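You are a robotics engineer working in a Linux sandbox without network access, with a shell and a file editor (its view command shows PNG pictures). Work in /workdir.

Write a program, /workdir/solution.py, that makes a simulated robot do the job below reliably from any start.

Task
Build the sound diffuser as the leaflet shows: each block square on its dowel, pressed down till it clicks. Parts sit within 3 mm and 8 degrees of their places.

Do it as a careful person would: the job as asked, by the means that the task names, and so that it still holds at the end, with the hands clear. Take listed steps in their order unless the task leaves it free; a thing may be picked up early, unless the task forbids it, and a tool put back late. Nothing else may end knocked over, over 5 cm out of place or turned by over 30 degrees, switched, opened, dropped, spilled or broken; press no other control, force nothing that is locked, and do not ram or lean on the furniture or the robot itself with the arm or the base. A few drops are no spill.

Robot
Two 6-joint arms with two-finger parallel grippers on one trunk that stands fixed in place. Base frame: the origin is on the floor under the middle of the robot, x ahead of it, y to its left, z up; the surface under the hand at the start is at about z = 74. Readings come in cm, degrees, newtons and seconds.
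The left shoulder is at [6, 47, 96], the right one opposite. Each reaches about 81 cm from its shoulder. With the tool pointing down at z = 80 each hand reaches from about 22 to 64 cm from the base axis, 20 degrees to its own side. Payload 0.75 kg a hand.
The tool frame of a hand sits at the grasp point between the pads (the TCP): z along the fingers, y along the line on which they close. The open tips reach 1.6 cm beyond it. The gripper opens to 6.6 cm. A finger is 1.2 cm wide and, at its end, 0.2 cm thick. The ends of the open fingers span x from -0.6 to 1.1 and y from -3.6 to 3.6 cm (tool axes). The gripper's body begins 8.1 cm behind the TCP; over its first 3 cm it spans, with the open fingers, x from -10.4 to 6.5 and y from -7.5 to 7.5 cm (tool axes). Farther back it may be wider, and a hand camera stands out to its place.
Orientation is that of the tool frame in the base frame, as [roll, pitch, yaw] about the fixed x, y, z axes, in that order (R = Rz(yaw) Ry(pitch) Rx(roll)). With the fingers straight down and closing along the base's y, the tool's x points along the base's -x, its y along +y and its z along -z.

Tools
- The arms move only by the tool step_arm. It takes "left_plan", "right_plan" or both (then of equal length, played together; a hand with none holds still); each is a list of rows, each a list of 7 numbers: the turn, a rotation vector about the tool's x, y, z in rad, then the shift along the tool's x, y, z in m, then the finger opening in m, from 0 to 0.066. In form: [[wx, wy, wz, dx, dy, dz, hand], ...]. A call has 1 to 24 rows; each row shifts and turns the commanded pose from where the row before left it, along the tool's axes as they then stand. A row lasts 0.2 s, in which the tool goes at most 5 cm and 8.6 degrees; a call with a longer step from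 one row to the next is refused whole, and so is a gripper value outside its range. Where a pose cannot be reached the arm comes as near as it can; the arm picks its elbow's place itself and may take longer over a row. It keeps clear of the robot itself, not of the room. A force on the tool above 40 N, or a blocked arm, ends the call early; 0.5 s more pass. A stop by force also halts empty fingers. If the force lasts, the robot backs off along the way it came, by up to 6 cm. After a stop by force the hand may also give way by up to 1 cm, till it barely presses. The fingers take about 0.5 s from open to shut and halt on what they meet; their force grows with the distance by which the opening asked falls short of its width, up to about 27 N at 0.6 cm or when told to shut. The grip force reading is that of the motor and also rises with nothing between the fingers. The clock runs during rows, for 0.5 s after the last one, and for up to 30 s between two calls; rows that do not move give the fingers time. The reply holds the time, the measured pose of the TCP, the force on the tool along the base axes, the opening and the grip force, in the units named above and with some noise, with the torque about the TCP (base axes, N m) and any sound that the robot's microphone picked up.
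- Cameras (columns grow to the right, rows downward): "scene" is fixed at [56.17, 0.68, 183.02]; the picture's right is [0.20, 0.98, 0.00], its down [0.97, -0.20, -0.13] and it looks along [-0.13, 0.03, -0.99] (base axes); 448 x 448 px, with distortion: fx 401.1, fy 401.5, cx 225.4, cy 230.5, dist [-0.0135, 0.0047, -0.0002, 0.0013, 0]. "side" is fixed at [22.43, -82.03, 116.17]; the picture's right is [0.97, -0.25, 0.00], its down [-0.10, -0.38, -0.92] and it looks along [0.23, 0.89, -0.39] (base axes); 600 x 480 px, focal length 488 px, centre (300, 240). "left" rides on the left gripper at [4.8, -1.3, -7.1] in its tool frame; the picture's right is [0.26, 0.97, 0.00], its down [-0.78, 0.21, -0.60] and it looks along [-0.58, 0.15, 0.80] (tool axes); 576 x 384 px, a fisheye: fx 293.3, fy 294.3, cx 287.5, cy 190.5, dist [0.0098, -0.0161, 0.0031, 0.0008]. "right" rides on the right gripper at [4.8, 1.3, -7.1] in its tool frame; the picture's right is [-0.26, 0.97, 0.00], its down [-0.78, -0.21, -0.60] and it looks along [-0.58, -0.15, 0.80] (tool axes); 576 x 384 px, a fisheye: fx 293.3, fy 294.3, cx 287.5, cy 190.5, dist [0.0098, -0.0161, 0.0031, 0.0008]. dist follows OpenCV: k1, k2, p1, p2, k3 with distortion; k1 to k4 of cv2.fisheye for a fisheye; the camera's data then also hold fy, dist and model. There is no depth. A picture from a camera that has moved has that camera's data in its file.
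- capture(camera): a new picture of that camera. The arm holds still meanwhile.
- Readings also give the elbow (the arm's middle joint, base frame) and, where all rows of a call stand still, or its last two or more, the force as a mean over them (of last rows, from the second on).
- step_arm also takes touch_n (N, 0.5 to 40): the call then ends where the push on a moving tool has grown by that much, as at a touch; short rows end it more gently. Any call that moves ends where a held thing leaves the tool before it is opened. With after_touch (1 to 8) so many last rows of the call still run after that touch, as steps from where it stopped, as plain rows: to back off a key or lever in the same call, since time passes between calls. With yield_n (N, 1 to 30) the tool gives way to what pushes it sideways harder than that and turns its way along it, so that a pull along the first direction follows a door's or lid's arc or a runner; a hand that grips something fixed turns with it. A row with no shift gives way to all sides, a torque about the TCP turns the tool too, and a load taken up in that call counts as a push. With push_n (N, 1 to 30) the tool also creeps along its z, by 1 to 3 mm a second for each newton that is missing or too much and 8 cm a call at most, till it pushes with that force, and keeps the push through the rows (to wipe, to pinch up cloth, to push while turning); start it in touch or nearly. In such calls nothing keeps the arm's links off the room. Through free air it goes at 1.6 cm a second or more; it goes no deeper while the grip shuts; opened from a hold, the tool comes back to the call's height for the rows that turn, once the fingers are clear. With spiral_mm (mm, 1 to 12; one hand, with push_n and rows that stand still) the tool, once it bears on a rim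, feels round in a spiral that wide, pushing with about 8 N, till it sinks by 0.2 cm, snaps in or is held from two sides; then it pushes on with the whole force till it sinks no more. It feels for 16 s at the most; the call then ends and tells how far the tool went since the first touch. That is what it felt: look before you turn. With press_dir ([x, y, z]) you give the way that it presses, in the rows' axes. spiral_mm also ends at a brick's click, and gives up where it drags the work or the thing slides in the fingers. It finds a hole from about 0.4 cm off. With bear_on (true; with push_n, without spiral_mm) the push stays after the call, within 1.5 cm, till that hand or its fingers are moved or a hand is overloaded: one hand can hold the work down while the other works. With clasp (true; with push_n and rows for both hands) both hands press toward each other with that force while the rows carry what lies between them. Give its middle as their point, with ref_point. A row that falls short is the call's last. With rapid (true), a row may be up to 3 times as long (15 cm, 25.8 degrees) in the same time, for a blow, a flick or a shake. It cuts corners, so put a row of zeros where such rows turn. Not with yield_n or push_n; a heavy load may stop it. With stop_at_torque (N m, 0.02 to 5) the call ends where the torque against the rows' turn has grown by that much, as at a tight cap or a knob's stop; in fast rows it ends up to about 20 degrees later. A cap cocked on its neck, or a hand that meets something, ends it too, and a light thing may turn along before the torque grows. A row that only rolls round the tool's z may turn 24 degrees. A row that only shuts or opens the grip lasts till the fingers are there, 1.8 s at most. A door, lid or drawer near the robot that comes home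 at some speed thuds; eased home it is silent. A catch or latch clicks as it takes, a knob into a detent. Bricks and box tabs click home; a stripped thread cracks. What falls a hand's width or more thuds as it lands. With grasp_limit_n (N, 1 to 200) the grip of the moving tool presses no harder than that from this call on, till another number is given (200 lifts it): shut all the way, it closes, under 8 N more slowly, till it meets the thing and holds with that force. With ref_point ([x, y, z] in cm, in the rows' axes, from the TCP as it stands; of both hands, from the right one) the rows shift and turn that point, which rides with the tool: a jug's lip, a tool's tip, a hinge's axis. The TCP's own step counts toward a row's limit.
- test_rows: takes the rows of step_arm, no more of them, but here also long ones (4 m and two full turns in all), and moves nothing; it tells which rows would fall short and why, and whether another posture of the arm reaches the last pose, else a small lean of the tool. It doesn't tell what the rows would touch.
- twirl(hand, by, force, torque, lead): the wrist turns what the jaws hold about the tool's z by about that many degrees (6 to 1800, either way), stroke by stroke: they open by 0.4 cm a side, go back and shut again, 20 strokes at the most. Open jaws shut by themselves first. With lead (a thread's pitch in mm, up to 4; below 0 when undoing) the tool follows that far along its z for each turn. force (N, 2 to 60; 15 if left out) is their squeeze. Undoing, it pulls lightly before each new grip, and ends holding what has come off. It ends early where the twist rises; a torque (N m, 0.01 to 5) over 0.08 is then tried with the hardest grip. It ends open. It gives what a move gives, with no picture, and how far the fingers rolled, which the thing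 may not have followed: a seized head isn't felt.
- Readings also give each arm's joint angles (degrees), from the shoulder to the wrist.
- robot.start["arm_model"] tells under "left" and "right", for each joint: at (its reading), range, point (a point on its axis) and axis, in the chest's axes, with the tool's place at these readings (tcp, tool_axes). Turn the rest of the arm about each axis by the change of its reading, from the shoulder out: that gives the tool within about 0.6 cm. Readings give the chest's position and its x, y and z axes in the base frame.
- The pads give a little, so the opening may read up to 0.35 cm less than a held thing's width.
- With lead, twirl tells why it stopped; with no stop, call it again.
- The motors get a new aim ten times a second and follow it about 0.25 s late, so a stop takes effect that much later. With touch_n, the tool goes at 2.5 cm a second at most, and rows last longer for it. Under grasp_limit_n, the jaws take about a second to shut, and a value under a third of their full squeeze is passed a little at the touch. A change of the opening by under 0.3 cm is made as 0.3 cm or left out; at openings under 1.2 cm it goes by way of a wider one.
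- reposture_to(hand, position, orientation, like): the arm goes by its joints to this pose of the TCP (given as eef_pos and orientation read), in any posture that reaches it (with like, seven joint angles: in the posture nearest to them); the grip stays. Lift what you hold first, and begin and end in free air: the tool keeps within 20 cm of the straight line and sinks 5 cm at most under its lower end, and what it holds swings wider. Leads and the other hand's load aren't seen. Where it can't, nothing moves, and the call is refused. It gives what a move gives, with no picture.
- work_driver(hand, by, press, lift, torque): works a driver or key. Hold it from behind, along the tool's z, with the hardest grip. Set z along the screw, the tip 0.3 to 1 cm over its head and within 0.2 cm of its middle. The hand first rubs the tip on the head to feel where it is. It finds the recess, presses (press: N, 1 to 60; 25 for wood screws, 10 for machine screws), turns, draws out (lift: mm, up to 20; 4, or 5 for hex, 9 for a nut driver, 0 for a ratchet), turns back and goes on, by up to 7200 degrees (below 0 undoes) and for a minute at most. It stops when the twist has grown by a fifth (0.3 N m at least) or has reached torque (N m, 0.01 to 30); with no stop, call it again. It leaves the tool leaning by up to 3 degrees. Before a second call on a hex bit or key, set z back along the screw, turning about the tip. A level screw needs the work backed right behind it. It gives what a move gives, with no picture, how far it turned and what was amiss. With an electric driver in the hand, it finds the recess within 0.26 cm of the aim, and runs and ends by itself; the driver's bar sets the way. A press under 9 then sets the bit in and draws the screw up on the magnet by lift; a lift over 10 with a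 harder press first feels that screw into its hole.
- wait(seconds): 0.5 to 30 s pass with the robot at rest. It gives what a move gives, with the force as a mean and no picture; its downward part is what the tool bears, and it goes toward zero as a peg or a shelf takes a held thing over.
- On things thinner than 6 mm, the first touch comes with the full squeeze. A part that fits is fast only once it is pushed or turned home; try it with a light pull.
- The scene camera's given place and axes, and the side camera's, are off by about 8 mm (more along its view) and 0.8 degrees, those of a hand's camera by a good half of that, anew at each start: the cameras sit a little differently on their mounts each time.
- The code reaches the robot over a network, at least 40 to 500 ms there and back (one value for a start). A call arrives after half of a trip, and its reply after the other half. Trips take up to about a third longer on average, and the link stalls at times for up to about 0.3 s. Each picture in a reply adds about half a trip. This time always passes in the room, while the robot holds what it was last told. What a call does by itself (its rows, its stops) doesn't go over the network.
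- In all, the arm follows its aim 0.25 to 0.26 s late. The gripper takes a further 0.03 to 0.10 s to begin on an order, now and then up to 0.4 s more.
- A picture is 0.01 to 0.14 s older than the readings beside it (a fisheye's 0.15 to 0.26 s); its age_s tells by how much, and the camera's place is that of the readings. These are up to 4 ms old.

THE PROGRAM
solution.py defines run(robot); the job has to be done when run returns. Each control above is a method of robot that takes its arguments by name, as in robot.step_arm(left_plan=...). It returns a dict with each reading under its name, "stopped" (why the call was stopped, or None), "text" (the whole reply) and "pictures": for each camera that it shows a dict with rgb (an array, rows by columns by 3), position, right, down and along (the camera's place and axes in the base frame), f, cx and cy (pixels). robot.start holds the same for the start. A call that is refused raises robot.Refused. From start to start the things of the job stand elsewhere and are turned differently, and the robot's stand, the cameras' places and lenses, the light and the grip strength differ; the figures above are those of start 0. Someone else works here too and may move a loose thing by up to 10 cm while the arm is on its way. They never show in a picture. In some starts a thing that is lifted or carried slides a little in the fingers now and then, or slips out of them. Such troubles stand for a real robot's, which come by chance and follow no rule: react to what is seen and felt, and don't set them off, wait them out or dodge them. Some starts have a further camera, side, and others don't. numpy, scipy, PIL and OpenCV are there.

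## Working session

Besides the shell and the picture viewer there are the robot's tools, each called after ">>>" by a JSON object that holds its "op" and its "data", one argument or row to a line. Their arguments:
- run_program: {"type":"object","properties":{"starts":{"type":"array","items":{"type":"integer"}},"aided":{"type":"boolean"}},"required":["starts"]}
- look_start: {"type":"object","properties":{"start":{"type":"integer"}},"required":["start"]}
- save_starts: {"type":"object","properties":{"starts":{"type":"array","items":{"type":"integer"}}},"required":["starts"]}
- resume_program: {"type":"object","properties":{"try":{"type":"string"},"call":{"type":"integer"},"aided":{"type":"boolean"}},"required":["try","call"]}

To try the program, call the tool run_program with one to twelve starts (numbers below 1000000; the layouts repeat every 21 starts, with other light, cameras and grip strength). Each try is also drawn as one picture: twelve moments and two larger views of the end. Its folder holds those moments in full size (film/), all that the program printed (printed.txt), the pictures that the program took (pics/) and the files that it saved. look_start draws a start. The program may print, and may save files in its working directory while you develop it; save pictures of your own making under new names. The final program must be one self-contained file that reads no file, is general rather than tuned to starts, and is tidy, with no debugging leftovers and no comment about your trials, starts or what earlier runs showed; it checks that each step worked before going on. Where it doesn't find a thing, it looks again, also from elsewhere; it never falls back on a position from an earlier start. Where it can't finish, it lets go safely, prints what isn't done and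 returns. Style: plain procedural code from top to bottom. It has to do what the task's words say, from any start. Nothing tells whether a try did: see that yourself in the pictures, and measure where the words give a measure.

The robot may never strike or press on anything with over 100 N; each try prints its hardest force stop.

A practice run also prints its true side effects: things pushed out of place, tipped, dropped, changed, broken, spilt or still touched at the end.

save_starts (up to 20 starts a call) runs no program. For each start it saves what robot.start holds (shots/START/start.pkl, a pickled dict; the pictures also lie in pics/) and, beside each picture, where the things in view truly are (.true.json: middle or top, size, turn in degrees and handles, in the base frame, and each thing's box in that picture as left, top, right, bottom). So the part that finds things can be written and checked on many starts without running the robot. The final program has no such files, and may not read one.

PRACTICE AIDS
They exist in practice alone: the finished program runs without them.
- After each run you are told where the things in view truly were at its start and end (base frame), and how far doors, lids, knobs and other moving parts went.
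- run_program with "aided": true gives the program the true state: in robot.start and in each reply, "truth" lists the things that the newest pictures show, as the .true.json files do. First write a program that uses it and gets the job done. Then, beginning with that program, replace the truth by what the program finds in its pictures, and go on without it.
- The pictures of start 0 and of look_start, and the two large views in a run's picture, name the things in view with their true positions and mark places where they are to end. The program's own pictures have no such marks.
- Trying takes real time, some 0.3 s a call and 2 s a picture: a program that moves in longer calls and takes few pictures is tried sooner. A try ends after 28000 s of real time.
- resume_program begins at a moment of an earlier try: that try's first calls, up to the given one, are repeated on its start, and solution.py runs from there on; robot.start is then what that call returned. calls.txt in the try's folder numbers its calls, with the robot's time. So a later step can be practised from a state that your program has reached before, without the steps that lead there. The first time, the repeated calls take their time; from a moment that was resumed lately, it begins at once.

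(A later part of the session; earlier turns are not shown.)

```bash
cd /workdir && cat src/f_find.py
```

```text
# ---------------------------------------------------------------- pictures: finding things

def coarse(view, image):
    return image[::view["step"], ::view["step"]]


def index_map(view, bodies):
    """Which body the model shows at each point of the view's grid (-1: none)."""
    return trace(view, view["grid"].reshape(-1, 2), bodies)[1].reshape(view["grid"].shape[:2])


def row_sums(view, gain):
    return np.pad(np.cumsum(gain * (coarse(view, view["mask"]) == 0), 1), ((1, 1), (1, 0))).astype(np.float32)


def covered(view, sums, T, half):
    """The sum of a gain (given by its row sums) inside a box's outline, for many poses T of the box."""
    P = (CORNERS * half) @ T[:, :3, :3].transpose(0, 2, 1) + T[:, None, :3, 3]
    uv = (pixels(view, P) / view["step"] + [0.5, 1]).astype(np.float32)
    top, bottom = uv[..., 1].min(1), uv[..., 1].max(1)
    v = top[:, None] + (bottom - top)[:, None] * np.linspace(1 / 24, 23 / 24, 12, dtype=np.float32)
    first, way = uv[:, None, RIDGES[:, 0]], uv[:, None, RIDGES[:, 1]] - uv[:, None, RIDGES[:, 0]]
    share = (v[..., None] - first[..., 1]) / (way[..., 1] + 1e-6)
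    u, on = first[..., 0] + share * way[..., 0], abs(share - 0.5) <= 0.5
    left, right = np.where(on, u, 1e4).min(-1), np.where(on, u, -1e4).max(-1)
    inside = sample(sums, np.stack([right, v], -1)) - sample(sums, np.stack([left, v], -1))
    return inside.mean(1) * (bottom - top)


def on_table(tries):
    return frames(rz(tries[..., 2]), tries * [1, 1, 0])


def best_cover(parts, tries, size, poses=on_table):
    """The pose at which boxes (view, row sums, offset, half size) cover most gain, by a shrinking search."""
    rng = np.random.default_rng(0)
    for k in range(7):
        T = poses(tries)
        value = sum(covered(view, sums, T @ offset, half) for view, sums, offset, half in parts)
        elite = tries[np.argsort(-value)[:14 - 2 * k]]
        tries = np.r_[elite, (elite + rng.normal(size=(24,) + elite.shape) * size * 0.62 ** k).reshape(-1, len(size))]
    return T[value.argmax()], value.max()


def find_leaflet(views):
    """The leaflet, by the pattern of its coloured figures on white paper."""
    parts = []
    for view in views:
        coloured = (1 - coarse(view, view["kinds"])[..., 0]) * (coarse(view, view["light"]) < 0.27)
        paper = np.clip(coarse(view, view["light"]) / 0.2, -1, 1) * (1 - coloured)
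        figures, sheet = row_sums(view, 2 * coloured - 0.4 - 0.5 * paper), row_sums(view, 0.3 * paper - coloured)
        parts += [(view, figures, on_leaflet(u, v), np.array([0, w, h])) for u, v, w, h in FIGURES]
        parts.append((view, sheet, on_leaflet(0, LEAFLET_HALF[2]), LEAFLET_HALF))
    tries = np.stack(np.meshgrid(np.arange(52, 75, 2.5), np.arange(-20, 31, 2.5), [-0.15, 0, 0.15]), -1).reshape(-1, 3)
    foot = best_cover(parts, tries, np.array([1.3, 1.3, 0.07]))[0]
    return {"kind": "leaflet", "foot": foot, "T": foot @ on_leaflet(0, LEAFLET_HALF[2]), "half": LEAFLET_HALF}


def own_colour(view, kind):
    kinds = coarse(view, view["kinds"])
    return kinds[..., KINDS.index(kind)] + (0.8 * kinds[..., 2] if kind == "board" else 0)


def colour_tally(view, bodies, shown):
    """For each body, how many grid points where it should show have its colour, and how many the background's."""
    tally, kinds = np.zeros((len(bodies), 2)), coarse(view, view["kinds"])
    inner = (cv2.erode(shown.astype(np.int16), np.ones((2, 2))) == shown) & (coarse(view, view["mask"]) == 0)
    for i, body in enumerate(bodies):
        if body["kind"] in KINDS:
            here = inner & (shown == i)
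            own = own_colour(view, "board" if body["kind"] == "cream" else body["kind"])[here] > 0.25
            other = kinds[here][:, 0] + kinds[here][:, 1] * (body["kind"] != "orange") > 0.5
            tally[i] = own.sum(), (~own & other).sum()
    return tally


def polish(view, bodies, group, cov):
    """Fit new bodies, as one rigid group, to the picture's edges; how well they then agree with it (0 to 1)."""
    model, mine = bodies + group, list(range(len(bodies), len(bodies) + len(group)))
    lever = np.concatenate([np.zeros((6, 6))] + [carried(group[0], body) for body in group])
    edges = fit(dict(view), model, mine, lever @ cov @ lever.T, (5, 3, 2, 2))[2][mine].sum(0)
    own, wrong = colour_tally(view, model, index_map(view, model))[mine].sum(0)
    whole = cv2.contourArea(cv2.convexHull(np.float32(pixels(view, corners(group[0])) / view["step"])))
    if own < 0.35 * whole or wrong > 0.12 * own or edges[0] < 6:
        return 0.0
    return edges[1] / edges[0]


def carried(leader, body):
    """How a nudge of the leader nudges a body that is fast on it."""
    M = np.eye(6)
    M[:3, 3:] = np.cross(np.eye(3), body["T"][:3, 3] - leader["T"][:3, 3]).T
    return M


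def on_level(shift, turn):
    return spread([shift, shift, 0], [0, 0, turn])


def stray_patches(view, bodies, kind, anywhere=False):
    """Patches of this kind's colour that no body explains (as rays), and the gain for new bodies.

    Glare makes the board look like a cream block, so there one is sought only on request."""
    shown = index_map(view, bodies)
    names = np.array([body["kind"] for body in bodies] + [""])[shown]
    alike = (kind, "leaflet", "board") if kind == "cream" and not anywhere else (kind, "leaflet")
    taken = cv2.dilate(np.uint8(np.isin(names, alike)), np.ones((3, 3))) > 0
    kinds = coarse(view, view["kinds"])
    white = kinds[..., 0] * (kind == "cream") * (names == "board") * (coarse(view, view["light"]) > 0.3)
    own = own_colour(view, kind) + white
    against = kinds[..., 0] - white + kinds[..., 1] * {"board": 0, "cream": 0.45}.get(kind, 1)
    gain = np.where(taken, -0.1 - against * (shown < 0), own - against - 0.1 * (1 - own))
    eye, d = eye_of(view), rays(view["pic"], view["grid"]) @ (view["rig"] @ view["mount"])[:3, :3].T
    far = (TABLE + 2 - eye[2]) / np.minimum(d[..., 2], -1e-3)
    P = eye + d * far[..., None]
    stray = (own > 0.35) & (gain > 0) & (coarse(view, view["mask"]) == 0) & (abs(P[..., :2] - [52, 0]) < [31, 66]).all(-1)
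    count, label = cv2.connectedComponents(cv2.morphologyEx(np.uint8(stray), cv2.MORPH_OPEN, np.ones((2, 2))))
    area = np.bincount(label.ravel(), ((far * view["step"] / view["pic"]["f"]) ** 2).ravel(), count)
    least = 90 if kind == "board" else 6
    return [d[label == k] for k in np.argsort(-area) if k and area[k] > least and (label == k).sum() > 12], gain


def seeds(view, patch, height, count=500):
    """Random places (x, y, yaw) at this height along a patch's rays."""
    rng, eye = np.random.default_rng(0), eye_of(view)
    d = patch[rng.integers(len(patch), size=count)]
    return np.c_[(eye + d * (height - eye[2]) / d[:, 2:])[:, :2], rng.uniform(-np.pi, np.pi, count)]


def tilted_block(views, bodies, kind, patch):
    """The block, leaning or on top of something, that best explains a patch of the last view, and its support."""
    block, rng = make_block(kind, None), np.random.default_rng(0)
    sums = [row_sums(view, stray_patches(view, bodies, kind, True)[1]) for view in views]
    eye, ray = eye_of(views[-1]), unit(patch.mean(0))
    T = frames(Rotation.random(3000, rng).as_matrix(),
               eye + np.outer(rng.uniform(TABLE + 1, TABLE + 13, 3000) - eye[2], ray / ray[2]) + rng.normal(size=(3000, 3)))
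    value = sum(covered(view, s, T, block["half"]) for view, s in zip(views, sums))
    T = T[np.argsort(-value)[:30]]
    for k in range(10):
        d = rng.normal(size=(30, len(T), 7)) * 0.75 ** k * (np.arange(30) > 0)[:, None, None]
        U = frames(Rotation.from_rotvec(0.25 * d[..., :3].reshape(-1, 3)).as_matrix().reshape(30, -1, 3, 3) @ T[:, :3, :3],
                   T[:, :3, 3] + 0.4 * d[..., 3:6] + d[..., 6:] * ray)
        value = sum(covered(view, s, U.reshape(-1, 4, 4), block["half"]) for view, s in zip(views, sums)).reshape(30, -1)
        T, value = U[value.argmax(0), np.arange(len(T))], value.max(0)
    tried, best = [], (0.0, 0.0, None)
    for k in np.argsort(-value):
        if len(tried) < 8 and all(np.linalg.norm(gap(U, named_like(T[k], U))[3:]) > 0.2 for U in tried):
            tried.append(T[k])
            rival = dict(block, T=T[k], level=False)
            support = polish(views[-1], bodies, [rival], spread(0.4, 5)) * (not collides(rival, bodies))
            say('          rival', round(support, 2), round(value[k]), rival['T'][:3, 3], rival['T'][:3, 2])  #dbg
            best = max(best, (support + value[k] / abs(value.max()), support, rival), key=lambda entry: entry[0])
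    return best[1:]


def find_block(views, bodies, kind, may_lean):
    """A block of this kind in the last view that the bodies don't explain yet, or None."""
    view = views[-1]
    patches, gain = stray_patches(view, bodies, kind, may_lean)
    sums = row_sums(view, gain)
    for patch in patches[:5]:
        found = []
        for posture in ("stands", "lies"):
            block = make_block(kind, resting(kind, posture))
            T, value = best_cover([(view, sums, block["T"], block["half"])], seeds(view, patch, block["T"][2, 3]),
                                  np.array([0.6, 0.6, 0.2]))
            block["T"] = T @ block["T"]
            found.append((max(value, 0) * (1.2 if (kind, posture) == ("cream", "stands") else 1), block))
        rated = [(polish(view, bodies, [block], on_level(0.5, 6)), value, block) for value, block in found
                 if value > 0.8 * max(found[0][0], found[1][0])]
        say('        try', kind, [(round(a, 2), round(b), c['T'][:3, 3], collides(c, bodies)) for a, b, c in rated])  #dbg
        rated = [entry for entry in rated if entry[0] > 0.5 and not collides(entry[2], bodies)]
        support, _, block = max(rated, key=lambda entry: (entry[0] + 0.5) * entry[1], default=(0.5, 0, None))
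        if may_lean and support < 0.85 and len(patch) > 60:
            rival, tilted = tilted_block(views, bodies, kind, patch)
            say('        tilted', kind, round(rival, 2), len(views))  #dbg
            block = tilted if rival > support + 0.1 else block
        if block:
            return block
    return None


def find_board(view, bodies, group):
    """The board's pose, or None; the group is the board and the blocks on it, as they stood last."""
    offsets = [frame(None, EZ * (TABLE + BOARD_THICK / 2))]
    offsets += [offsets[0] @ inv(group[0]["T"]) @ body["T"] for body in group[1:]]
    strays = {body["kind"]: stray_patches(view, bodies, body["kind"]) for body in group}
    patches = [patch for kind in strays for patch in strays[kind][0]]
    if not patches:
        return None
    parts = [(view, row_sums(view, strays[body["kind"]][1]), offset, body["half"]) for body, offset in zip(group, offsets)]
    T = best_cover(parts, seeds(view, np.concatenate(patches), TABLE + 2, 1500), np.array([1.5, 1.5, 0.15]))[0]
    rated = []
    for U in T @ QUARTERS[:4 if len(group) > 1 else 1]:
        moved = [dict(body, T=U @ offset) for body, offset in zip(group, offsets)]
        support = polish(view, bodies, moved, on_level(0.5, 6))
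        as_before = len(group) > 1 and U[:3, 0] @ group[0]["T"][:3, 0] > 0.7
        rated += [(support + 0.12 * as_before, moved[0]["T"])] * int(support > 0.55)
    return max(rated, key=lambda entry: entry[0], default=(0, None))[1]


def unevenness(view, bodies, T, half):
    """How much the brightness varies over a square patch, and how many pixels deep it shows; None if hidden."""
    g = np.linspace(-half, half, 18)
    P = apply(T, np.stack(np.meshgrid(g, g, [0]), -1).reshape(-1, 3))
    uv, eye = pixels(view, P), eye_of(view)
    way = eye - T[:3, 3]
    depth = 2 * half * view["pic"]["f"] * (way @ T[:3, 2]) / (way @ way)
    if depth < 3 or not in_sight(view, uv).all():
        return None
    if (cast(eye, unit(P[::7] - eye), bodies)[0] < np.linalg.norm(P[::7] - eye, axis=1) - 0.3).any():
        return None
    light = np.log(sample(view["soft"] ** 2, uv).sum(-1)).reshape(6, 3, 6, 3).mean((1, 3)).ravel()
    plane = np.c_[np.ones(36), np.indices((6, 6)).reshape(2, -1).T]
    return (light - plane @ np.linalg.lstsq(plane, light, rcond=None)[0]).std(), depth


def end_face(block, end):
    return block["T"] @ frame(ry((1 - end) * np.pi / 2), EZ * end * block["half"][2])


def hole_evidence(view, bodies, block):
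    """Above zero if the ends look as the block's frame says: the top smooth, the other end drilled."""
    evidence = 0.0
    for end in (-1, 1):
        seen = unevenness(view, bodies, end_face(block, end), 1.25)
        if seen:
            evidence -= end * np.clip(np.log(seen[0] / 0.075) / 0.35, -1, 1) * np.clip((seen[1] - 6) / 8, 0, 1)
    return evidence


def dowel_evidence(view, bodies, board):
    """For each quarter turn of the board's frame, above zero if the plan's bare cell then looks bare."""
    bare = [(r, c) for r in range(4) for c in range(4) if not PLAN[r][c]][0]
    evidence = np.zeros(4)
    for k in range(4):
        seen = unevenness(view, bodies, board["T"] @ frame(rz(k * np.pi / 2)) @ frame(None, dowel_foot(bare) + 0.5 * EZ), 0.9)
        if seen:
            evidence[k] = np.clip(np.log(0.028 / seen[0]) / 0.5, -1, 1) * np.clip((seen[1] - 3) / 8, 0, 1)
    return evidence
```

```bash
cd /workdir && cat src/g_map.py
```

```text
# ---------------------------------------------------------------- the map: a Kalman filter over cameras, arms and things

GRID_STEP = 0.25
GRID = np.stack(np.meshgrid(np.arange(10, 92, GRID_STEP), np.arange(-76, 76, GRID_STEP), indexing="ij"), -1)


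def make_world(robot):
    """A thing's state is "lost", "loose", "held" or "seated"; a lost one keeps the place where it was last."""
    arms = [take_arm(robot, hand) for hand in HANDS]
    things = [make_board(None)] + [make_block(PLAN[r][c], None) for r, c in CELLS]
    scene = {"name": "scene", "T": camera_pose(robot.start["pictures"]["scene"])}
    parts = [spread(0.9, 0.9)] + [np.diag(FLAWS ** 2)] * 2 + [np.zeros((6, 6))] * len(things)
    parts[0][:3, :3] += 6 * np.outer(scene["T"][:3, 2], scene["T"][:3, 2])
    first = 0
    for owner, part in zip([scene] + arms + things, parts):
        owner["slot"] = slice(first, first + len(part))
        first += len(part)
    for number, thing in enumerate(things):
        thing.update(number=number, state="lost", hole=0.0, cell=None, bare=np.zeros(4), sought=False, askew=False,
                     home=False, pressed=0, sure=True)
    return {"robot": robot, "arms": arms, "scene": scene, "board": things[0], "things": things, "leaflet": None,
            "busy": None, "failed": [], "views": [], "cov": block_diag(*parts), "ground": np.zeros(GRID.shape[:2]), "rng": np.random.default_rng(0)}


def known(world):
    return [thing for thing in world["things"] if thing["state"] in ("loose", "seated")]


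def on_board(world):
    return [world["board"]] + [thing for thing in world["things"] if thing["cell"]]


def put(world, thing, T, cov):
    """Enter a thing at a new place, about which nothing else tells."""
    thing["T"], thing["state"] = T, "seated" if thing["cell"] else "loose"
    world["cov"][thing["slot"]] = world["cov"][:, thing["slot"]] = 0
    world["cov"][thing["slot"], thing["slot"]] = cov


def stir(world, group, shift, turn):
    """Allow for these things having moved as one."""
    lever = np.zeros((len(world["cov"]), 6))
    for thing in group:
        lever[thing["slot"]] = carried(group[0], thing)
    world["cov"] += lever @ (on_level(shift, turn) if group[0]["level"] else spread(shift, turn)) @ lever.T


def put_on_board(world, block, cell, T):
    board, cov = world["board"], world["cov"]
    block.update(cell=cell, level=True, sure=True)
    put(world, block, T, 0)
    cov[block["slot"]] = carried(board, block) @ cov[board["slot"]]
    cov[:, block["slot"]] = cov[:, board["slot"]] @ carried(board, block).T
    cov[block["slot"], block["slot"]] += on_level(0.05, 2)


def age_arm(world, arm):
    """Forget the part of the arm's error that held only near its earlier posture."""
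    keep, rest = np.exp(-arm["way"] / (25 * RAD) - 0.03), slice(arm["slot"].stop - 6, arm["slot"].stop)
    world["cov"][rest] *= keep
    world["cov"][:, rest] *= keep
    world["cov"][rest, rest] += (1 - keep ** 2) * np.diag(FLAWS[30:] ** 2)
    world["cov"][arm["slot"], arm["slot"]] += np.diag(FLAWS ** 2) * 1e-4 * min(arm["way"], 1)
    arm["flaws"], arm["way"] = np.r_[arm["flaws"][:30], keep * arm["flaws"][30:]], 0.0


def arm_hulls(arm, q):
    """Groups of points whose hulls cover the arm."""
    elbow, wrist, T = links(arm, q + joint_error(arm, q, arm["flaws"]))
    return [np.r_[a + 4.5 * CORNERS, b + 4.5 * CORNERS] for a, b in ((arm["shoulder"], elbow), (elbow, wrist))] \
        + [apply(T, hand_points(WIDE_OPEN))]


def steady_grey(source, pic, cam):
    """A camera's colour cast stays the same; only the brightness of the table changes a little."""
    source.setdefault("greys", []).append(table_tone(pic, cam))
    usual = np.median(source["greys"], 0)
    source["grey"] = usual  #dbg
    return usual + np.clip(source["greys"][-1] - usual, -0.2, 0.2) * [1, 0, 0]


def open_view(world, source, pic):
    """The view of a picture as the map expects it, and how its rig's pose depends on the filter's state."""
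    if source["name"] == "scene":
        view = make_view(pic, source["T"], np.eye(4), steady_grey(source, pic, source["T"]))
        for arm in world["arms"]:
            for hull in arm_hulls(arm, arm["q"]):
                hide(view, hull, 7)
        return view, np.eye(6)
    note_pose(source, camera_pose(pic) @ inv(source["nominal_mount"]))
    age_arm(world, source)
    rig = true_pose(source)
    grey = steady_grey(source, pic, rig @ source["mount"])
    slope = [gap(rig, true_pose(source, None, source["flaws"] + d)) / 1e-5 for d in 1e-5 * np.eye(len(FLAWS))]
    return make_view(pic, rig, source["mount"], grey, source["width"]), np.array(slope).T


def scenery(world):
    return [world["leaflet"]] if world["leaflet"] else []


def match(world, source, view, slope, start):
    """Fit the known things and the rig to a view without changing the map."""
    things = known(world)
    A = np.zeros((6 + 6 * len(things), len(world["cov"])))
    A[:6, source["slot"]] = slope
    for k, thing in enumerate(things):
        A[6 + 6 * k:12 + 6 * k, thing["slot"]] = np.eye(6)
    prior = A @ world["cov"] @ A.T + block_diag(spread(0.01, 0.03), *[spread(0.015, 0.1)] * len(things))
    view, model = dict(view), [dict(thing) for thing in things] + scenery(world)
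    if not things:
        return {"view": view, "model": model, "wrong": [], "right": [], "vague": [], "sharp": []}
    if start is None and np.trace(prior[:3, :3]) + 600 * np.trace(prior[3:6, 3:6]) > 0.4 and source["name"] != "scene":
        start = rough_rig(view, model, 1.5 * prior[:6, :6])
    reaches = (4, 3, 2, 2) if source["name"] == "scene" else (12, 8, 5, 3, 2, 2)
    pull, told, edges = fit(view, model, list(range(len(things))), prior, reaches, start)
    own, other = colour_tally(view, model, index_map(view, model)).T
    stray, few = (15, 3) if source["name"] == "scene" else (50, 5)
    wrong = (other > 0.25 * own + stray) & (edges[:, 1] < 0.85 * edges[:, 0] + 3) | (edges[:, 1] < 0.4 * edges[:, 0] - few)
    right = ~wrong & (own > 12) & (edges[:, 1] > 0.5 * edges[:, 0] + 1)
    view['tally'] = (things, edges, own, other)  #dbg
    vague = ~wrong & (edges[:, 1] < 0.75 * edges[:, 0] - 2)
    sharp = (edges[:, 0] > 30) & (edges[:, 1] > 0.8 * edges[:, 0])
    result = {"view": view, "model": model, "A": A, "prior": prior, "pull": pull, "told": told}
    for name, verdict in (("wrong", wrong), ("right", right), ("vague", vague), ("sharp", sharp)):
        result[name] = [thing["number"] for thing, holds in zip(things, verdict) if holds]
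    return result


def commit(world, result):
    gain, told = world["cov"] @ result["A"].T, result["told"]
    change = gain @ result["pull"]
    cov = world["cov"] - gain @ np.linalg.solve(np.eye(len(told)) + told @ result["prior"], told) @ gain.T
    world["cov"] = (cov + cov.T) / 2
    for arm in world["arms"]:
        arm["flaws"] = arm["flaws"] + change[arm["slot"]]
    for thing in [world["scene"]] + world["things"]:
        if thing["T"] is not None:
            thing["T"] = nudged(thing["T"], change[thing["slot"]])


def find_lost(world, view, model):
    """Enter those lost things that the view shows; tells whether there were any."""
    board, near, any_found = world["board"], view["pic"].get("model") == "fisheye", False
    if board["state"] == "lost":
        group = on_board(world)
        T = find_board(view, model, group)
        if T is not None:
            offsets = [np.eye(4)] + [inv(board["T"]) @ block["T"] for block in group[1:]]
            board["bare"] = board["bare"] * (len(group) > 1)
            for thing, offset in zip(group, offsets):
                put(world, thing, T @ offset, on_level(0.05, 2))
            stir(world, group, 2.5, 6)
            model, any_found = model + [dict(thing) for thing in group], True
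    for kind in LENGTH:
        while True:
            lost = [t for t in world["things"] if t["kind"] == kind and t["state"] == "lost" and not t["cell"]]
            moved = any(block["T"] is not None for block in lost)
            found = find_block(world["views"] + [view], model, kind, moved and near) if lost else None
            if found is None:
                break
            block = min(lost, key=lambda t: 30 if t["T"] is None else np.linalg.norm(t["T"][:3, 3] - found["T"][:3, 3]))
            T = found["T"] if block["T"] is None else named_like(found["T"], block["T"])
            as_before = block["T"] is not None and (abs(gap(block["T"], T)) < [1.5, 1.5, 1.5, 0.5, 0.5, 0.5]).all()
            block.update(hole=block["hole"] * as_before, level=found["level"], sure=block["T"] is None)
            put(world, block, T, on_level(2.5, 10) if block["level"] else spread(1.0, 8))
            model, any_found = model + [dict(block)], True
    return any_found


def read_details(world, source, result):
    """Gather what a fitted view tells about holes, the board's bare cell and free ground."""
    view, model, board = result["view"], result["model"], world["board"]
    for thing, fitted in zip(known(world), model):
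        if thing["number"] not in result["right"] or thing["cell"]:
            continue
        if thing is board:
            board["bare"] = board["bare"] + dowel_evidence(view, model, fitted) * (len(on_board(world)) == 1)
            turns = int(board["bare"].argmax())
            board["T"], board["bare"] = board["T"] @ frame(rz(turns * np.pi / 2)), np.roll(board["bare"], -turns)
        elif source["name"] != "scene":
            thing["sure"] |= thing["number"] in result["sharp"]
            thing["hole"] = min(thing["hole"] + hole_evidence(view, model, fitted), 2.5)
            if thing["hole"] < 0:
                thing["T"], thing["hole"] = thing["T"] @ frame(ry(np.pi)), -thing["hole"]
    uv = pixels(view, np.dstack([GRID, np.full(GRID.shape[:2], TABLE)])[::2, ::2])
    plain = (view["kinds"][..., 0] > 0.5) & (abs(view["light"] + 0.15) < 0.5)
    hidden = cv2.dilate(np.uint8(index_map(view, model) >= 0), np.ones((5, 5)))
    near = np.linalg.norm(GRID[::2, ::2] - eye_of(view)[:2], axis=-1) < 1.6 * (eye_of(view)[2] - TABLE)
    seen = in_sight(view, uv) & near & (sample(hidden, uv / view["step"]) == 0)
    vote = (seen * (2 * sample(np.float32(plain), uv) - 1.1)).repeat(2, 0).repeat(2, 1)
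    world["ground"] = np.clip(world["ground"] + vote, -3, 3)
    for thing in known(world):
        cv2.fillConvexPoly(world["ground"], footprint(thing, 2.5), 3)


def footprint(body, margin):
    """The grid cells round a body as seen from above."""
    P = corners(dict(body, half=body["half"] + margin))
    return cv2.convexHull(np.int32(((P[:, :2] - GRID[0, 0]) / GRID_STEP).round()[:, ::-1]))


def held_by_colour(world, view, block, hold):
    """The held block's pose, slid and turned between the pads, at which it covers most of its colour."""
    sums, pivot = row_sums(view, 2 * own_colour(view, block["kind"]) - 1), view["rig"] @ frame(None, PAD)
    offset, tries = frame(None, -PAD) @ hold, world["rng"].normal(size=(800, 3)) * [0.8, 0.8, 0.3]
    return best_cover([(view, sums, offset, block["half"])], tries, np.array([0.3, 0.3, 0.1]),
                      lambda t: pivot @ frames(ry(t[:, 2]), t[:, [0, 2, 1]] * [1, 0, 1]))[0] @ offset


def fit_held(world, arm, view):
    """Find how the held block sits in the fingers, and mask it; tells whether it is there."""
    block, rig = arm["held"], view["rig"]
    hold = block["hold"]
    if block["askew"]:
        hide(view, outline(dict(block, T=rig @ hold, half=block["half"] + 0.7)), 4)
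        view['held'] = (0, 0, 0, None)  #dbg
        return False
    across = hold[:3, np.abs(hold[1, :3]).argmax()]
    hold = frame(rot(np.cross(across * np.sign(across[1]), EY)) @ hold[:3, :3], hold[:3, 3] * [1, 0, 1])
    axes = block_diag(rig[:3, :3], rig[:3, :3])
    prior = block_diag(np.zeros((6, 6)), axes @ spread([0.25, 0.04, 0.25], [0.6, 3, 0.6]) @ axes.T)
    best, others = (0.5, None), [dict(thing) for thing in known(world)]
    for slide, skipped in ((0.0, 3), (0.0, 0), (0.7, 0), (1.4, 0), (None, 0)):
        start = rig @ hold if slide is not None else held_by_colour(world, view, block, hold)
        model = others + [dict(block, T=shifted(start, -(slide or 0) * rig[:3, :3] @ (rig[2, :3] * [1, 0, 1])))]
        sought, found = fit(view, model, [len(others)], prior, (14, 10, 7, 4, 3, 2, 2)[skipped:])[2][-1]
        own, other = colour_tally(view, model, index_map(view, model))[-1]
        say('        held', slide, skipped, sought, found, own, other)  #dbg
        support = found / (sought + 10) - 0.3 * min(other / (own + 1), 1)
        if support > best[0]:
            best = (support + 0.03, inv(rig) @ model[-1]["T"])
            view['held'] = ((sought, found), own, other, view.get('edges'))  #dbg
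        if support > 0.78:
            break
    view.setdefault('held', ((sought, found), own, other, view.get('edges')))  #dbg
    if best[1] is not None:
        block["hold"] = best[1]
    hide(view, outline(dict(block, T=rig @ block["hold"])), 4)
    return best[1] is not None


def digest(world, source, pic):
    """Correct the map by a picture; things that are not where it has them are sought anew."""
    snapshot(world, source, pic)  #dbg
    view, slope = open_view(world, source, pic)
    if world["leaflet"] is None:
        world["leaflet"] = find_leaflet([view])
    if source.get("held"):
        source["held"]["seen"] = fit_held(world, source, view)
    for thing in known(world):
        stir(world, on_board(world) if thing is world["board"] else [thing], 0.015, 0.08)
    result = match(world, source, view, slope, None)
    group = {thing["number"] for thing in on_board(world)}
    if len(set(result["wrong"]) - group) > max(2, len(result["right"])) and source["name"] != "scene":
        say('      RIG DOUBT', len(result['wrong']), len(result['right']))  #dbg
        world["cov"][source["slot"], source["slot"]] += 0.3 * np.diag(FLAWS ** 2)
        result = match(world, source, view, slope, None)
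    gone, vague = set(result["wrong"]) - group, set(result["vague"]) - group
    if len(group & set(result["wrong"])) > len(group & set(result["right"])):
        gone |= group
    if source["name"] != "scene":
        gone |= {number for number in vague if not world["things"][number]["sure"]}
    if result['wrong']: say('      WRONG', [(t['kind'], t['cell'], t['T'][:3, 3], e, o, x) for t, e, o, x in zip(*result['view']['tally']) if t['number'] in result['wrong']])  #dbg
    for number in gone:
        world["things"][number].update(state="lost", sought=False)
        if world["things"][number]["sure"]:
            world["views"] = []
    for number in vague:
        stir(world, [world["things"][number]], 0.4, 8)
    if gone or vague:
        result = match(world, source, view, slope, None)
    if find_lost(world, result["view"], result["model"]):
        result = match(world, source, view, slope, result["view"]["rig"])
    if "pull" in result:
        commit(world, result)
    read_details(world, source, result)
    world["views"] = world["views"][-2:] + [result["view"]]
    report(world, source, result)  #dbg
    return result


def look(world, source):
    reply = world["robot"].capture(camera=source["name"])
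    DBG['truth'] = reply.get('truth')  #dbg
    return digest(world, source, reply["pictures"][source["name"]])
```

```bash
cd /workdir && cat src/h_plan.py
```

```text
# ---------------------------------------------------------------- planning: obstacles, ways, grips

OPEN, SQUEEZE = 5.6, 1.4
CLUTTER_HEIGHT, PLATFORM = 6.5, (19.0, 83.5)
LEANS = [s * a for a in (0, 12, 24, 35, 45, 55, 65, 77, 90, 115, 130, 145, 180) for s in (1, -1)][1:-1]


def heights(world, margin, without=None):
    """The top of the obstacles over each grid cell; they are grown by the margin, loose ones by more."""
    X, Y = np.moveaxis((GRID - world["leaflet"]["foot"][:2, 3]) @ world["leaflet"]["foot"][:2, :2], -1, 0)
    beside = abs(Y) - LEAFLET_HALF[1]
    clutter = np.uint8((world["ground"] <= 0) & (GRID[..., 0] > 30) & ((X < -3) | (beside > 3)))
    clutter = cv2.morphologyEx(clutter, cv2.MORPH_OPEN, np.ones((5, 5)))
    clutter = cv2.dilate(clutter, np.ones((2 * int(margin / GRID_STEP) + 3,) * 2))
    H = np.where(GRID[..., 0] < PLATFORM[0] + margin, PLATFORM[1], TABLE + CLUTTER_HEIGHT * clutter)
    sheet = np.clip((X + margin + 0.8) / np.tan(LEAFLET_LEAN), 0, 2 * LEAFLET_HALF[2] * np.cos(LEAFLET_LEAN) + 1)
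    H = np.maximum(H, TABLE + sheet * (beside < margin + 0.8))
    H[GRID[..., 0] > world["leaflet"]["foot"][0, 3] + 18 - margin] = 200
    boxes = [(t, margin + (0 if t["cell"] or t is world["board"] else 0.35)) for t in world["things"]
             if t["T"] is not None and t["state"] != "held" and not (t["state"] == "lost" and t["sought"])
             and t is not without]
    if world["board"]["T"] is not None:
        half = np.array([DOWEL_RADIUS, DOWEL_RADIUS, DOWEL_HEIGHT])
        boxes += [({"T": world["board"]["T"] @ frame(None, dowel_foot(c)), "half": half}, margin + 0.1) for c in CELLS]
    for box, grown in boxes:
        H = np.maximum(H, cv2.fillConvexPoly(np.zeros(H.shape), footprint(box, grown), corners(box)[:, 2].max()))
    return H.astype(np.float32)


def clearances(maps, T, points):
    """For each map of heights and tool pose, how far the lowest of the tool's points is above it."""
    T, points = T.astype(np.float32), points.astype(np.float32)
    P = T[..., :3, :3] @ points.T + T[..., :3, 3:]
    i, j = (np.clip(((P[..., k, :] - np.float32(GRID[0, 0, k])) / GRID_STEP + 0.5).astype(np.int32), 0, GRID.shape[k] - 1)
            for k in (0, 1))
    height = P[..., 2, :] - np.float32(0.6) * (points[:, 2] < -6)
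    return [(height - H[i, j]).min(-1) for H in maps]


def carried_points(arm):
    points = hand_points(max(arm["opening"], arm["width"]))
    return np.r_[points, outline(dict(arm["held"], T=arm["held"]["hold"]))] if arm["held"] else points


def raised(T, height):
    return frames(T[..., :3, :3], T[..., :3, 3] + np.asarray(height)[..., None] * EZ)


def other_arm(world, arm):
    return world["arms"][1 - HANDS.index(arm["name"])]


def holder(world):
    return next((arm for arm in world["arms"] if arm["held"]), None)


def travel(world, arm, T, rest=1):
    """Take the tool to the true pose T by the shortest way that stays well above everything."""
    rng, here, goal = world["rng"], true_pose(arm), joints_for(arm, T)
    maps, points = [heights(world, 0.1), heights(world, 2.2)], carried_points(arm)
    base, tool = mounts(arm, arm["flaws"])
    error = joint_error(arm, (arm["q"] + goal) / 2, arm["flaws"])
    other = links(other_arm(world, arm), other_arm(world, arm)["q"])
    other = np.array([other[1], other[2][:3, 3] - 8 * other[2][:3, 2]])
    share = np.linspace(0, 1, 10)[1:, None]
    tries = np.c_[rng.uniform(0, 14, (60, 2)), rng.normal(size=(60, 6)) * 0.06 - np.outer(rng.uniform(0, 0.25, 60), np.eye(6)[1])]
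    tries[0] = 0
    buried = max(-clearances(maps, here, points)[0], 0) * np.r_[1 - share[:, 0] ** 2, np.zeros(3 * len(share))]
    edge = min(here[0, 3], T[0, 3], 34) if arm["held"] else 0
    for k in range(8):
        first, last = joints_for(arm, raised(here, tries[:, 0]), arm["q"]), joints_for(arm, raised(T, tries[:, 1]), goal)
        ways = np.stack(np.broadcast_arrays(arm["q"], first, (first + last) / 2 + tries[:, 2:], last, goal), 1)
        q = (ways[:, :-1, None] * (1 - share) + ways[:, 1:, None] * share).reshape(len(ways), -1, 6)
        drift = np.linspace(1, 0, q.shape[1])[:, None] * (joint_error(arm, arm["q"], arm["flaws"]) - error) \
            + np.linspace(0, 1, q.shape[1])[:, None] * (joint_error(arm, goal, arm["flaws"]) - error)
        poses = base @ forward(arm, q + error + drift) @ tool
        tight, wide = clearances(maps, poses, points)
        steps = np.linalg.norm(np.diff(poses[..., :3, 3], axis=1), axis=-1) + 8 * np.abs(np.diff(q, axis=1)).max(-1)
        body = poses[..., :3, 3] - 10 * poses[..., :3, 2]
        apart = np.linalg.norm(body[..., None, :] - other, axis=-1).min(-1)
        cramped = min(0, room(arm, ways[0, ::4]).min()) - room(arm, q) - 1
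        fault = sum(np.maximum(x, 0).max(1) for x in (-tight - buried, cramped, min(22, apart[0, 0] - 1) - apart))
        risk = ((np.clip(2 - wide[:, 1:], 0, 4) + np.clip(edge - poses[:, 1:, 0, 3], 0, 3)) * steps).sum(1)
        order = np.argsort(steps.sum(1) + 2 * risk + 300 * np.minimum(fault, 0.2) + 20 * fault)
        if k >= 2 and fault[order[0]] == 0:
            break
        tries = np.r_[tries[order[:4]], np.repeat(tries[order[:4]], 12, 0)
                      + rng.normal(size=(48, 8)) * np.r_[2.5, 2.5, np.full(6, 0.05 if fault[order[0]] == 0 else 0.15)]]
        tries[:, :2] = tries[:, :2].clip(0, 22)
    say('      travel', arm['name'], T[:3, 3], 'k', k, 'len %.0f risk %.1f fault %.2f' % (steps[order[0]].sum(), risk[order[0]], fault[order[0]]), 'goal', goal / RAD)  #dbg
    if fault[order[0]] > 0.25:
        world["failed"].append(T)
        raise Setback("no free way for the %s arm" % arm["name"])
    follow(arm, paced(arm, ways[order[0]], 3.0), rest)


def pose_costs(world, arm, T, maps, lift, leeway=0.0, opening=OPEN):
    """How awkward each tool pose is; infinite if it or the way up from it is blocked or out of reach."""
    cost, tilt = np.full(T.shape[:-2], np.inf), np.arccos(np.clip(-T[..., 2, 2], -1, 1)) / RAD
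    wrist = T[..., :3, 3] - arm["hand"] * T[..., :3, 2] - arm["shoulder"]
    near = (tilt < 66 + 8 * leeway) & (np.linalg.norm(wrist, axis=-1) < arm["upper"] + arm["fore"] + 2) \
        & (np.hypot(wrist[..., 0], wrist[..., 1]) > 24)
    U = T[near]
    q = joints_for(arm, np.stack([U, raised(U, np.full(len(U), lift))]), np.array([0.6, 0.6, 1.3, 0, 1, 0]))
    spare = np.where(abs(q[0] - q[1]).max(-1) < 35 * RAD, room(arm, q).min(0), -99) + 3 * leeway
    tight, roomy = clearances(maps, U[spare > 0], hand_points(opening))
    value = np.where(spare > 0, 0.6 * (tilt[near] / 45) ** 3 + 1.5 * np.clip(1 - spare / 10, 0, 1) ** 2, np.inf)
    value += 1.5 * np.clip((45 * RAD + arm["crook"] - q[0, :, 2]) / (20 * RAD), 0, 1) ** 2
    value[spare > 0] += np.where(tight > 0.3 - 0.25 * leeway, 1.5 * (roomy < 0.2), np.inf)
    for F in world["failed"]:
        value += 3 * (np.linalg.norm(U[:, :3, 3] - F[:3, 3], axis=1) < 2) * ((U * F)[:, :3, :3].sum((1, 2)) > 2.93)
    cost[near] = value
    return cost


def grips_for(kind):
    """Tool frames in a block's frame, each in four quarter turns, and how much each grip is disliked."""
    places = sorted({max(LENGTH[kind] / 2 - depth, 0) for depth in (1.05, 2.2, 9)})
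    pairs = [(a, p) for a in LEANS for p in places if abs(a) <= 90 or p == 0]
    lean, place = np.array(pairs + [(a, 1.3 - LENGTH[kind] / 2) for a in LEANS if abs(a) >= 90 and LENGTH[kind] > SIDE]).T
    grips = pointing(place[:, None, None] * EZ, np.arange(4) * np.pi / 2, lean[:, None] * RAD) @ frame(None, -PAD)
    return grips, 0.012 * abs(place) * LENGTH[kind]


def rough_grips(block):
    """Tool frames whose fingers meet a block askew or at a corner, which will do to haul it out, and their dislike."""
    R, half, poses, dislike = block["T"][:3, :3], block["half"], [], []
    up = abs(R[2]).argmax()
    place, shallow, flip, lean, cant, skew = (a.ravel() for a in np.meshgrid(
        [-1, -0.5, 0, 0.5, 1], [0, 1], [0, np.pi], np.arange(-65, 66, 13) * RAD, np.arange(-27, 28, 9) * RAD,
        np.arange(-22, 23, 11) * RAD))
    for across in np.nonzero((np.arange(3) != up) & (half < 2.6))[0]:
        along, z = 3 - up - across, R[:, up] * np.sign(R[2, up])
        height = np.where(shallow, half[up] - 0.5, max(half[up] - 2, 0) + 0.8 * abs(cant))
        turn = rz(skew + np.pi / 2) @ ry(cant) @ rz(-np.pi / 2)
        face = frame(np.c_[R[:, along], np.cross(z, R[:, along]), z], block["T"][:3, 3])
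        poses.append(face @ frames(turn, np.c_[place * (half[along] - 0.9), 0 * place, height])
                     @ pointing(np.zeros(3), flip, lean) @ frame(None, -PAD - 0.4 * EZ))
        fits = np.hypot(cant, skew) < np.where(shallow | (half[across] > 2.1), 12, 30) * RAD
        dislike.append(np.where(fits, 25 * (cant ** 2 + skew ** 2) + place ** 2 + 3 * shallow, np.inf))
    poses, dislike = np.concatenate(poses), np.concatenate(dislike)
    return poses[np.isfinite(dislike)], dislike[np.isfinite(dislike)]


def free_spots(world, H, radius):
    room_round = cv2.distanceTransform(np.uint8((H < TABLE + 0.1) & (world["ground"] > 0)), cv2.DIST_L2, 5) * GRID_STEP
    usable = (room_round > radius + 1.2) & (abs(GRID[..., 0] - 46) < 15) & (abs(GRID[..., 1]) < 42)
    spots, worth = GRID[::4, ::4][usable[::4, ::4]], np.minimum(room_round[::4, ::4][usable[::4, ::4]] - radius, 5)
    chosen = []
    for k in np.argsort(-worth + 0.05 * abs(spots[:, 1]) + world["rng"].uniform(0, 1.5, len(spots))):
        if len(chosen) < 22 and all(np.hypot(*(spots[k] - spot)) > 6.5 for spot in chosen):
            chosen.append(spots[k])
    return chosen


def neighbours(world, cell):
    """The seated blocks round a cell: the step to each (along the board's x and y) and its length."""
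    return [((cell[0] - t["cell"][0], cell[1] - t["cell"][1]), LENGTH[t["kind"]]) for t in on_board(world)[1:]
            if max(abs(cell[0] - t["cell"][0]), abs(cell[1] - t["cell"][1])) == 1]


def entry_height(world, cell):
    return max([DOWEL_HEIGHT] + [length for _, length in neighbours(world, cell)]) + 1.4


def station_costs(world, arm, cell, stations, grips, maps, leeway, opening=OPEN):
    """Costs of the grips (in four quarter turns) at the cell's seat, which is the first station, and at the others."""
    T = stations[:, None, None] @ grips
    seat = pose_costs(world, arm, T[:1], maps, entry_height(world, cell) + 0.3, leeway)
    camera_up = np.clip(T[:1, ..., 2, 0], 0, 1)
    beside = np.abs((grips @ arm["mount"])[..., :2, 3]).max(-1)
    sees_no_side = (LENGTH[PLAN[cell[0]][cell[1]]] - 2.5) * np.clip((3.6 - beside) / 0.8, 0, 1)
    return np.r_[2 * seat + 1.5 * camera_up + sees_no_side, pose_costs(world, arm, T[1:], maps, 4.5, leeway, opening)]


def make_plan(world, cell, leeway, without=None):
    """Stations for the cell's block (its seat and places on the table for gripping it anew), and the cost of
    the rest of the job from each station and from each grip of each arm."""
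    kind = PLAN[cell[0]][cell[1]]
    maps, (grips, dislike) = [heights(world, 0.15, without), heights(world, 1.0, without)], grips_for(kind)
    stations, upright, flat = [seat_pose(world["board"], cell)], SIDE / np.sqrt(2), np.hypot(SIDE, LENGTH[kind]) / 2
    for posture, yaws, radius in (("stands", 3, upright), ("inverted", 3, upright), ("lies", 12, flat)):
        for spot in free_spots(world, maps[0], radius):
            yaw = world["rng"].uniform(0, 1) + np.arange(yaws) * np.pi / 6
            stations += list(frames(rz(yaw), np.r_[spot, 0]) @ resting(kind, posture))
    stations = np.array(stations)
    cost = np.stack([station_costs(world, arm, cell, stations, grips, maps, leeway).min(-1) for arm in world["arms"]], 1)
    value = np.r_[0, np.full(len(stations) - 1, np.inf)]
    for _ in range(4):
        onward = (cost + value[:, None, None]).min(0) + dislike
        value[1:] = 4 + (cost[1:] + onward).min((1, 2))
    return {"stations": stations, "value": value, "onward": onward, "grips": grips, "maps": maps}


def choose_grip(world, plan, block, leeway):
    """The cheapest way to take a block: its cost, the arm and the grip."""
    maps = [heights(world, 0.15, block), heights(world, 1.0, block)]
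    cost = np.array([pose_costs(world, arm, block["T"] @ plan["grips"], maps, 4.5, leeway, OPEN - 0.7 * leeway)
                     for arm in world["arms"]]) + plan["onward"][..., None]
    hand, grip, turn = np.unravel_index(cost.argmin(), cost.shape)
    return cost.min(), world["arms"][hand], plan["grips"][grip, turn]


def choose_rough_grip(world, block):
    """The cheapest way to haul a block out: its cost, the arm, the grip and the opening to approach with."""
    maps, (poses, dislike) = [heights(world, 0.15, block), heights(world, 1.0, block)], rough_grips(block)
    spans, best = 2 * abs(poses[:, :3, 1] @ block["T"][:3, :3]) @ block["half"], (np.inf, None, None, None)
    for arm in world["arms"]:
        for opening in (WIDE_OPEN, OPEN - 0.7):
            cost = pose_costs(world, arm, poses, maps, 4.5, 0.7, opening) + dislike
            cost += 0 if opening == WIDE_OPEN else np.where(spans < opening - 0.8, 2, np.inf)
            best = min(best, (cost.min(), arm, inv(block["T"]) @ poses[cost.argmin()], opening), key=lambda e: e[0])
    return best


def choose_station(world, arm, cell, may_seat=True):
    """Where the held block goes next (at worst, back to where it was): its pose, and whether that is its seat."""
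    block = arm["held"]
    for leeway in (0.0, 1.0):
        plan = make_plan(world, cell, leeway)
        grips, opening = (QUARTERS @ inv(block["hold"]))[None], WIDE_OPEN if block["askew"] else OPEN
        cost = station_costs(world, arm, cell, plan["stations"], grips, plan["maps"], leeway + 0.6, opening)[:, 0]
        cost += np.minimum(plan["value"], 50)[:, None]
        if block["askew"]:
            cost[(plan["stations"][:, None] @ QUARTERS)[..., 2, :3] @ block["T"][2, :3] < 0.7] = np.inf
        if block["askew"] or not may_seat:
            cost[0] = np.inf
        station, turn = np.unravel_index(cost.argmin(), cost.shape)
        say('    station', station, plan['stations'][station][:3, 3], 'cost %.1f' % cost.min(), 'seat', cost[0])  #dbg
        if cost.min() < 50 or leeway and np.isfinite(cost.min()):
            return plan["stations"][station] @ QUARTERS[turn], station == 0
    if block["level"]:
        return block["T"], False
    raise Setback("no place for the held block")


def fingertip_poses(point):
    """Tool frames that put the ends of the shut fingers at a point."""
    heading, tilt, roll = np.meshgrid(np.arange(24) * np.pi / 12, np.arange(0, 56, 9) * RAD, [0, np.pi])
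    T = pointing(point, heading.ravel(), tilt.ravel(), roll.ravel())
    front, back = FINGER[0][:2, 0]
    T[:, :3, 3] -= T[:, :3, :3] @ [(front + back) / 2, 0, TIP[2]] - np.outer(abs(T[:, 2, 0]) * (front - back) / 2, EZ)
    return T


def choose_shove(world, block):
    """The best way to push a block to open ground with the shut fingers: cost, arm, first pose and stroke."""
    others, middle = [t for t in known(world) + scenery(world) if t is not block], block["T"][:3, 3]
    maps, rest = [heights(world, 0.15), heights(world, 1.0)], [heights(world, 0.15, block), heights(world, 1.0, block)]
    best = (np.inf, None, None, None)
    for way in rz(np.arange(24) * np.pi / 12)[..., 0]:
        half_way, there = (dict(block, T=shifted(block["T"], way * far)) for far in (2.5, 5))
        ground = clearances(rest, there["T"], outline(dict(block, T=np.eye(4))))
        if collides(half_way, others) or ground[0] < -0.7 or abs(there["T"][0, 3] - 46) > max(15, abs(middle[0] - 46)):
            continue
        back = ((middle - corners(block)) @ way).max() + 2.2
        T, stroke = fingertip_poses(middle - back * way - 0.3 * EZ), 7 * way
        for arm in world["arms"]:
            cost = pose_costs(world, arm, T, maps, 5.0, 0.5, 0.0) + 2 * (ground[1] < -0.7) + 2 * abs(T[:, :3, 1] @ way)
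            for share in (0.3, 0.6, 1):
                cost += pose_costs(world, arm, frames(T[:, :3, :3], T[:, :3, 3] + share * stroke), rest, 5.0, 0.5, 0.0) / 3
            best = min(best, (cost.min(), arm, T[cost.argmin()], stroke), key=lambda entry: entry[0])
    return best


def choose_viewpoint(world, points, normals):
    """The arm and tool pose from which the camera sees most of these points, each from the side of its normal."""
    rng, best = world["rng"], (0.0, None, None)
    maps, bodies = [heights(world, 2.2)], known(world) + scenery(world)
    for arm in [holder(world)] if holder(world) else world["arms"]:
        aim = rng.integers(len(points), size=1500)
        p = points[aim] + rng.normal(size=(1500, 3)) * [9, 9, 0] + 7 * normals[aim] * [1, 1, 0]
        p[:, 2] = rng.uniform(TABLE + 8, TABLE + 22, 1500)
        outward = np.arctan2(*(p - arm["shoulder"]).T[1::-1])
        T = pointing(p, outward + rng.normal(size=1500) * 0.8, rng.uniform(0, 0.9, 1500), rng.uniform(-np.pi, np.pi, 1500))
        T = T[(room(arm, joints_for(arm, T, arm["q"])) > 6) & (clearances(maps, T, carried_points(arm))[0] > 2.5)
              & (p[:, 0] > 24)]
        cams = T @ arm["mount"]
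        way = cams[:, None, :3, 3] - points
        pic = world["robot"].start["pictures"][arm["name"]]
        mask = cv2.dilate(finger_mask(pic, arm["mount"], max(arm["width"], OPEN)), np.ones((51, 51)))
        worth = in_sight({"mask": mask}, project(pic, -way @ cams[:, :3, :3]), 35) \
            * np.clip(30 * (way * normals).sum(-1) / (way ** 2).sum(-1) - 0.25, 0, 1)
        for k in np.argsort(-worth.sum(1))[:25]:
            eye = cams[k, :3, 3]
            free = cast(eye, unit(points - eye), bodies)[0] > np.linalg.norm(way[k], axis=1) - 0.3
            score = (worth[k] * free).sum() * (1 if arm is world.get("busy") else 0.8)
            if score > best[0]:
                best = (score, arm, T[k])
    return best[1:]
```

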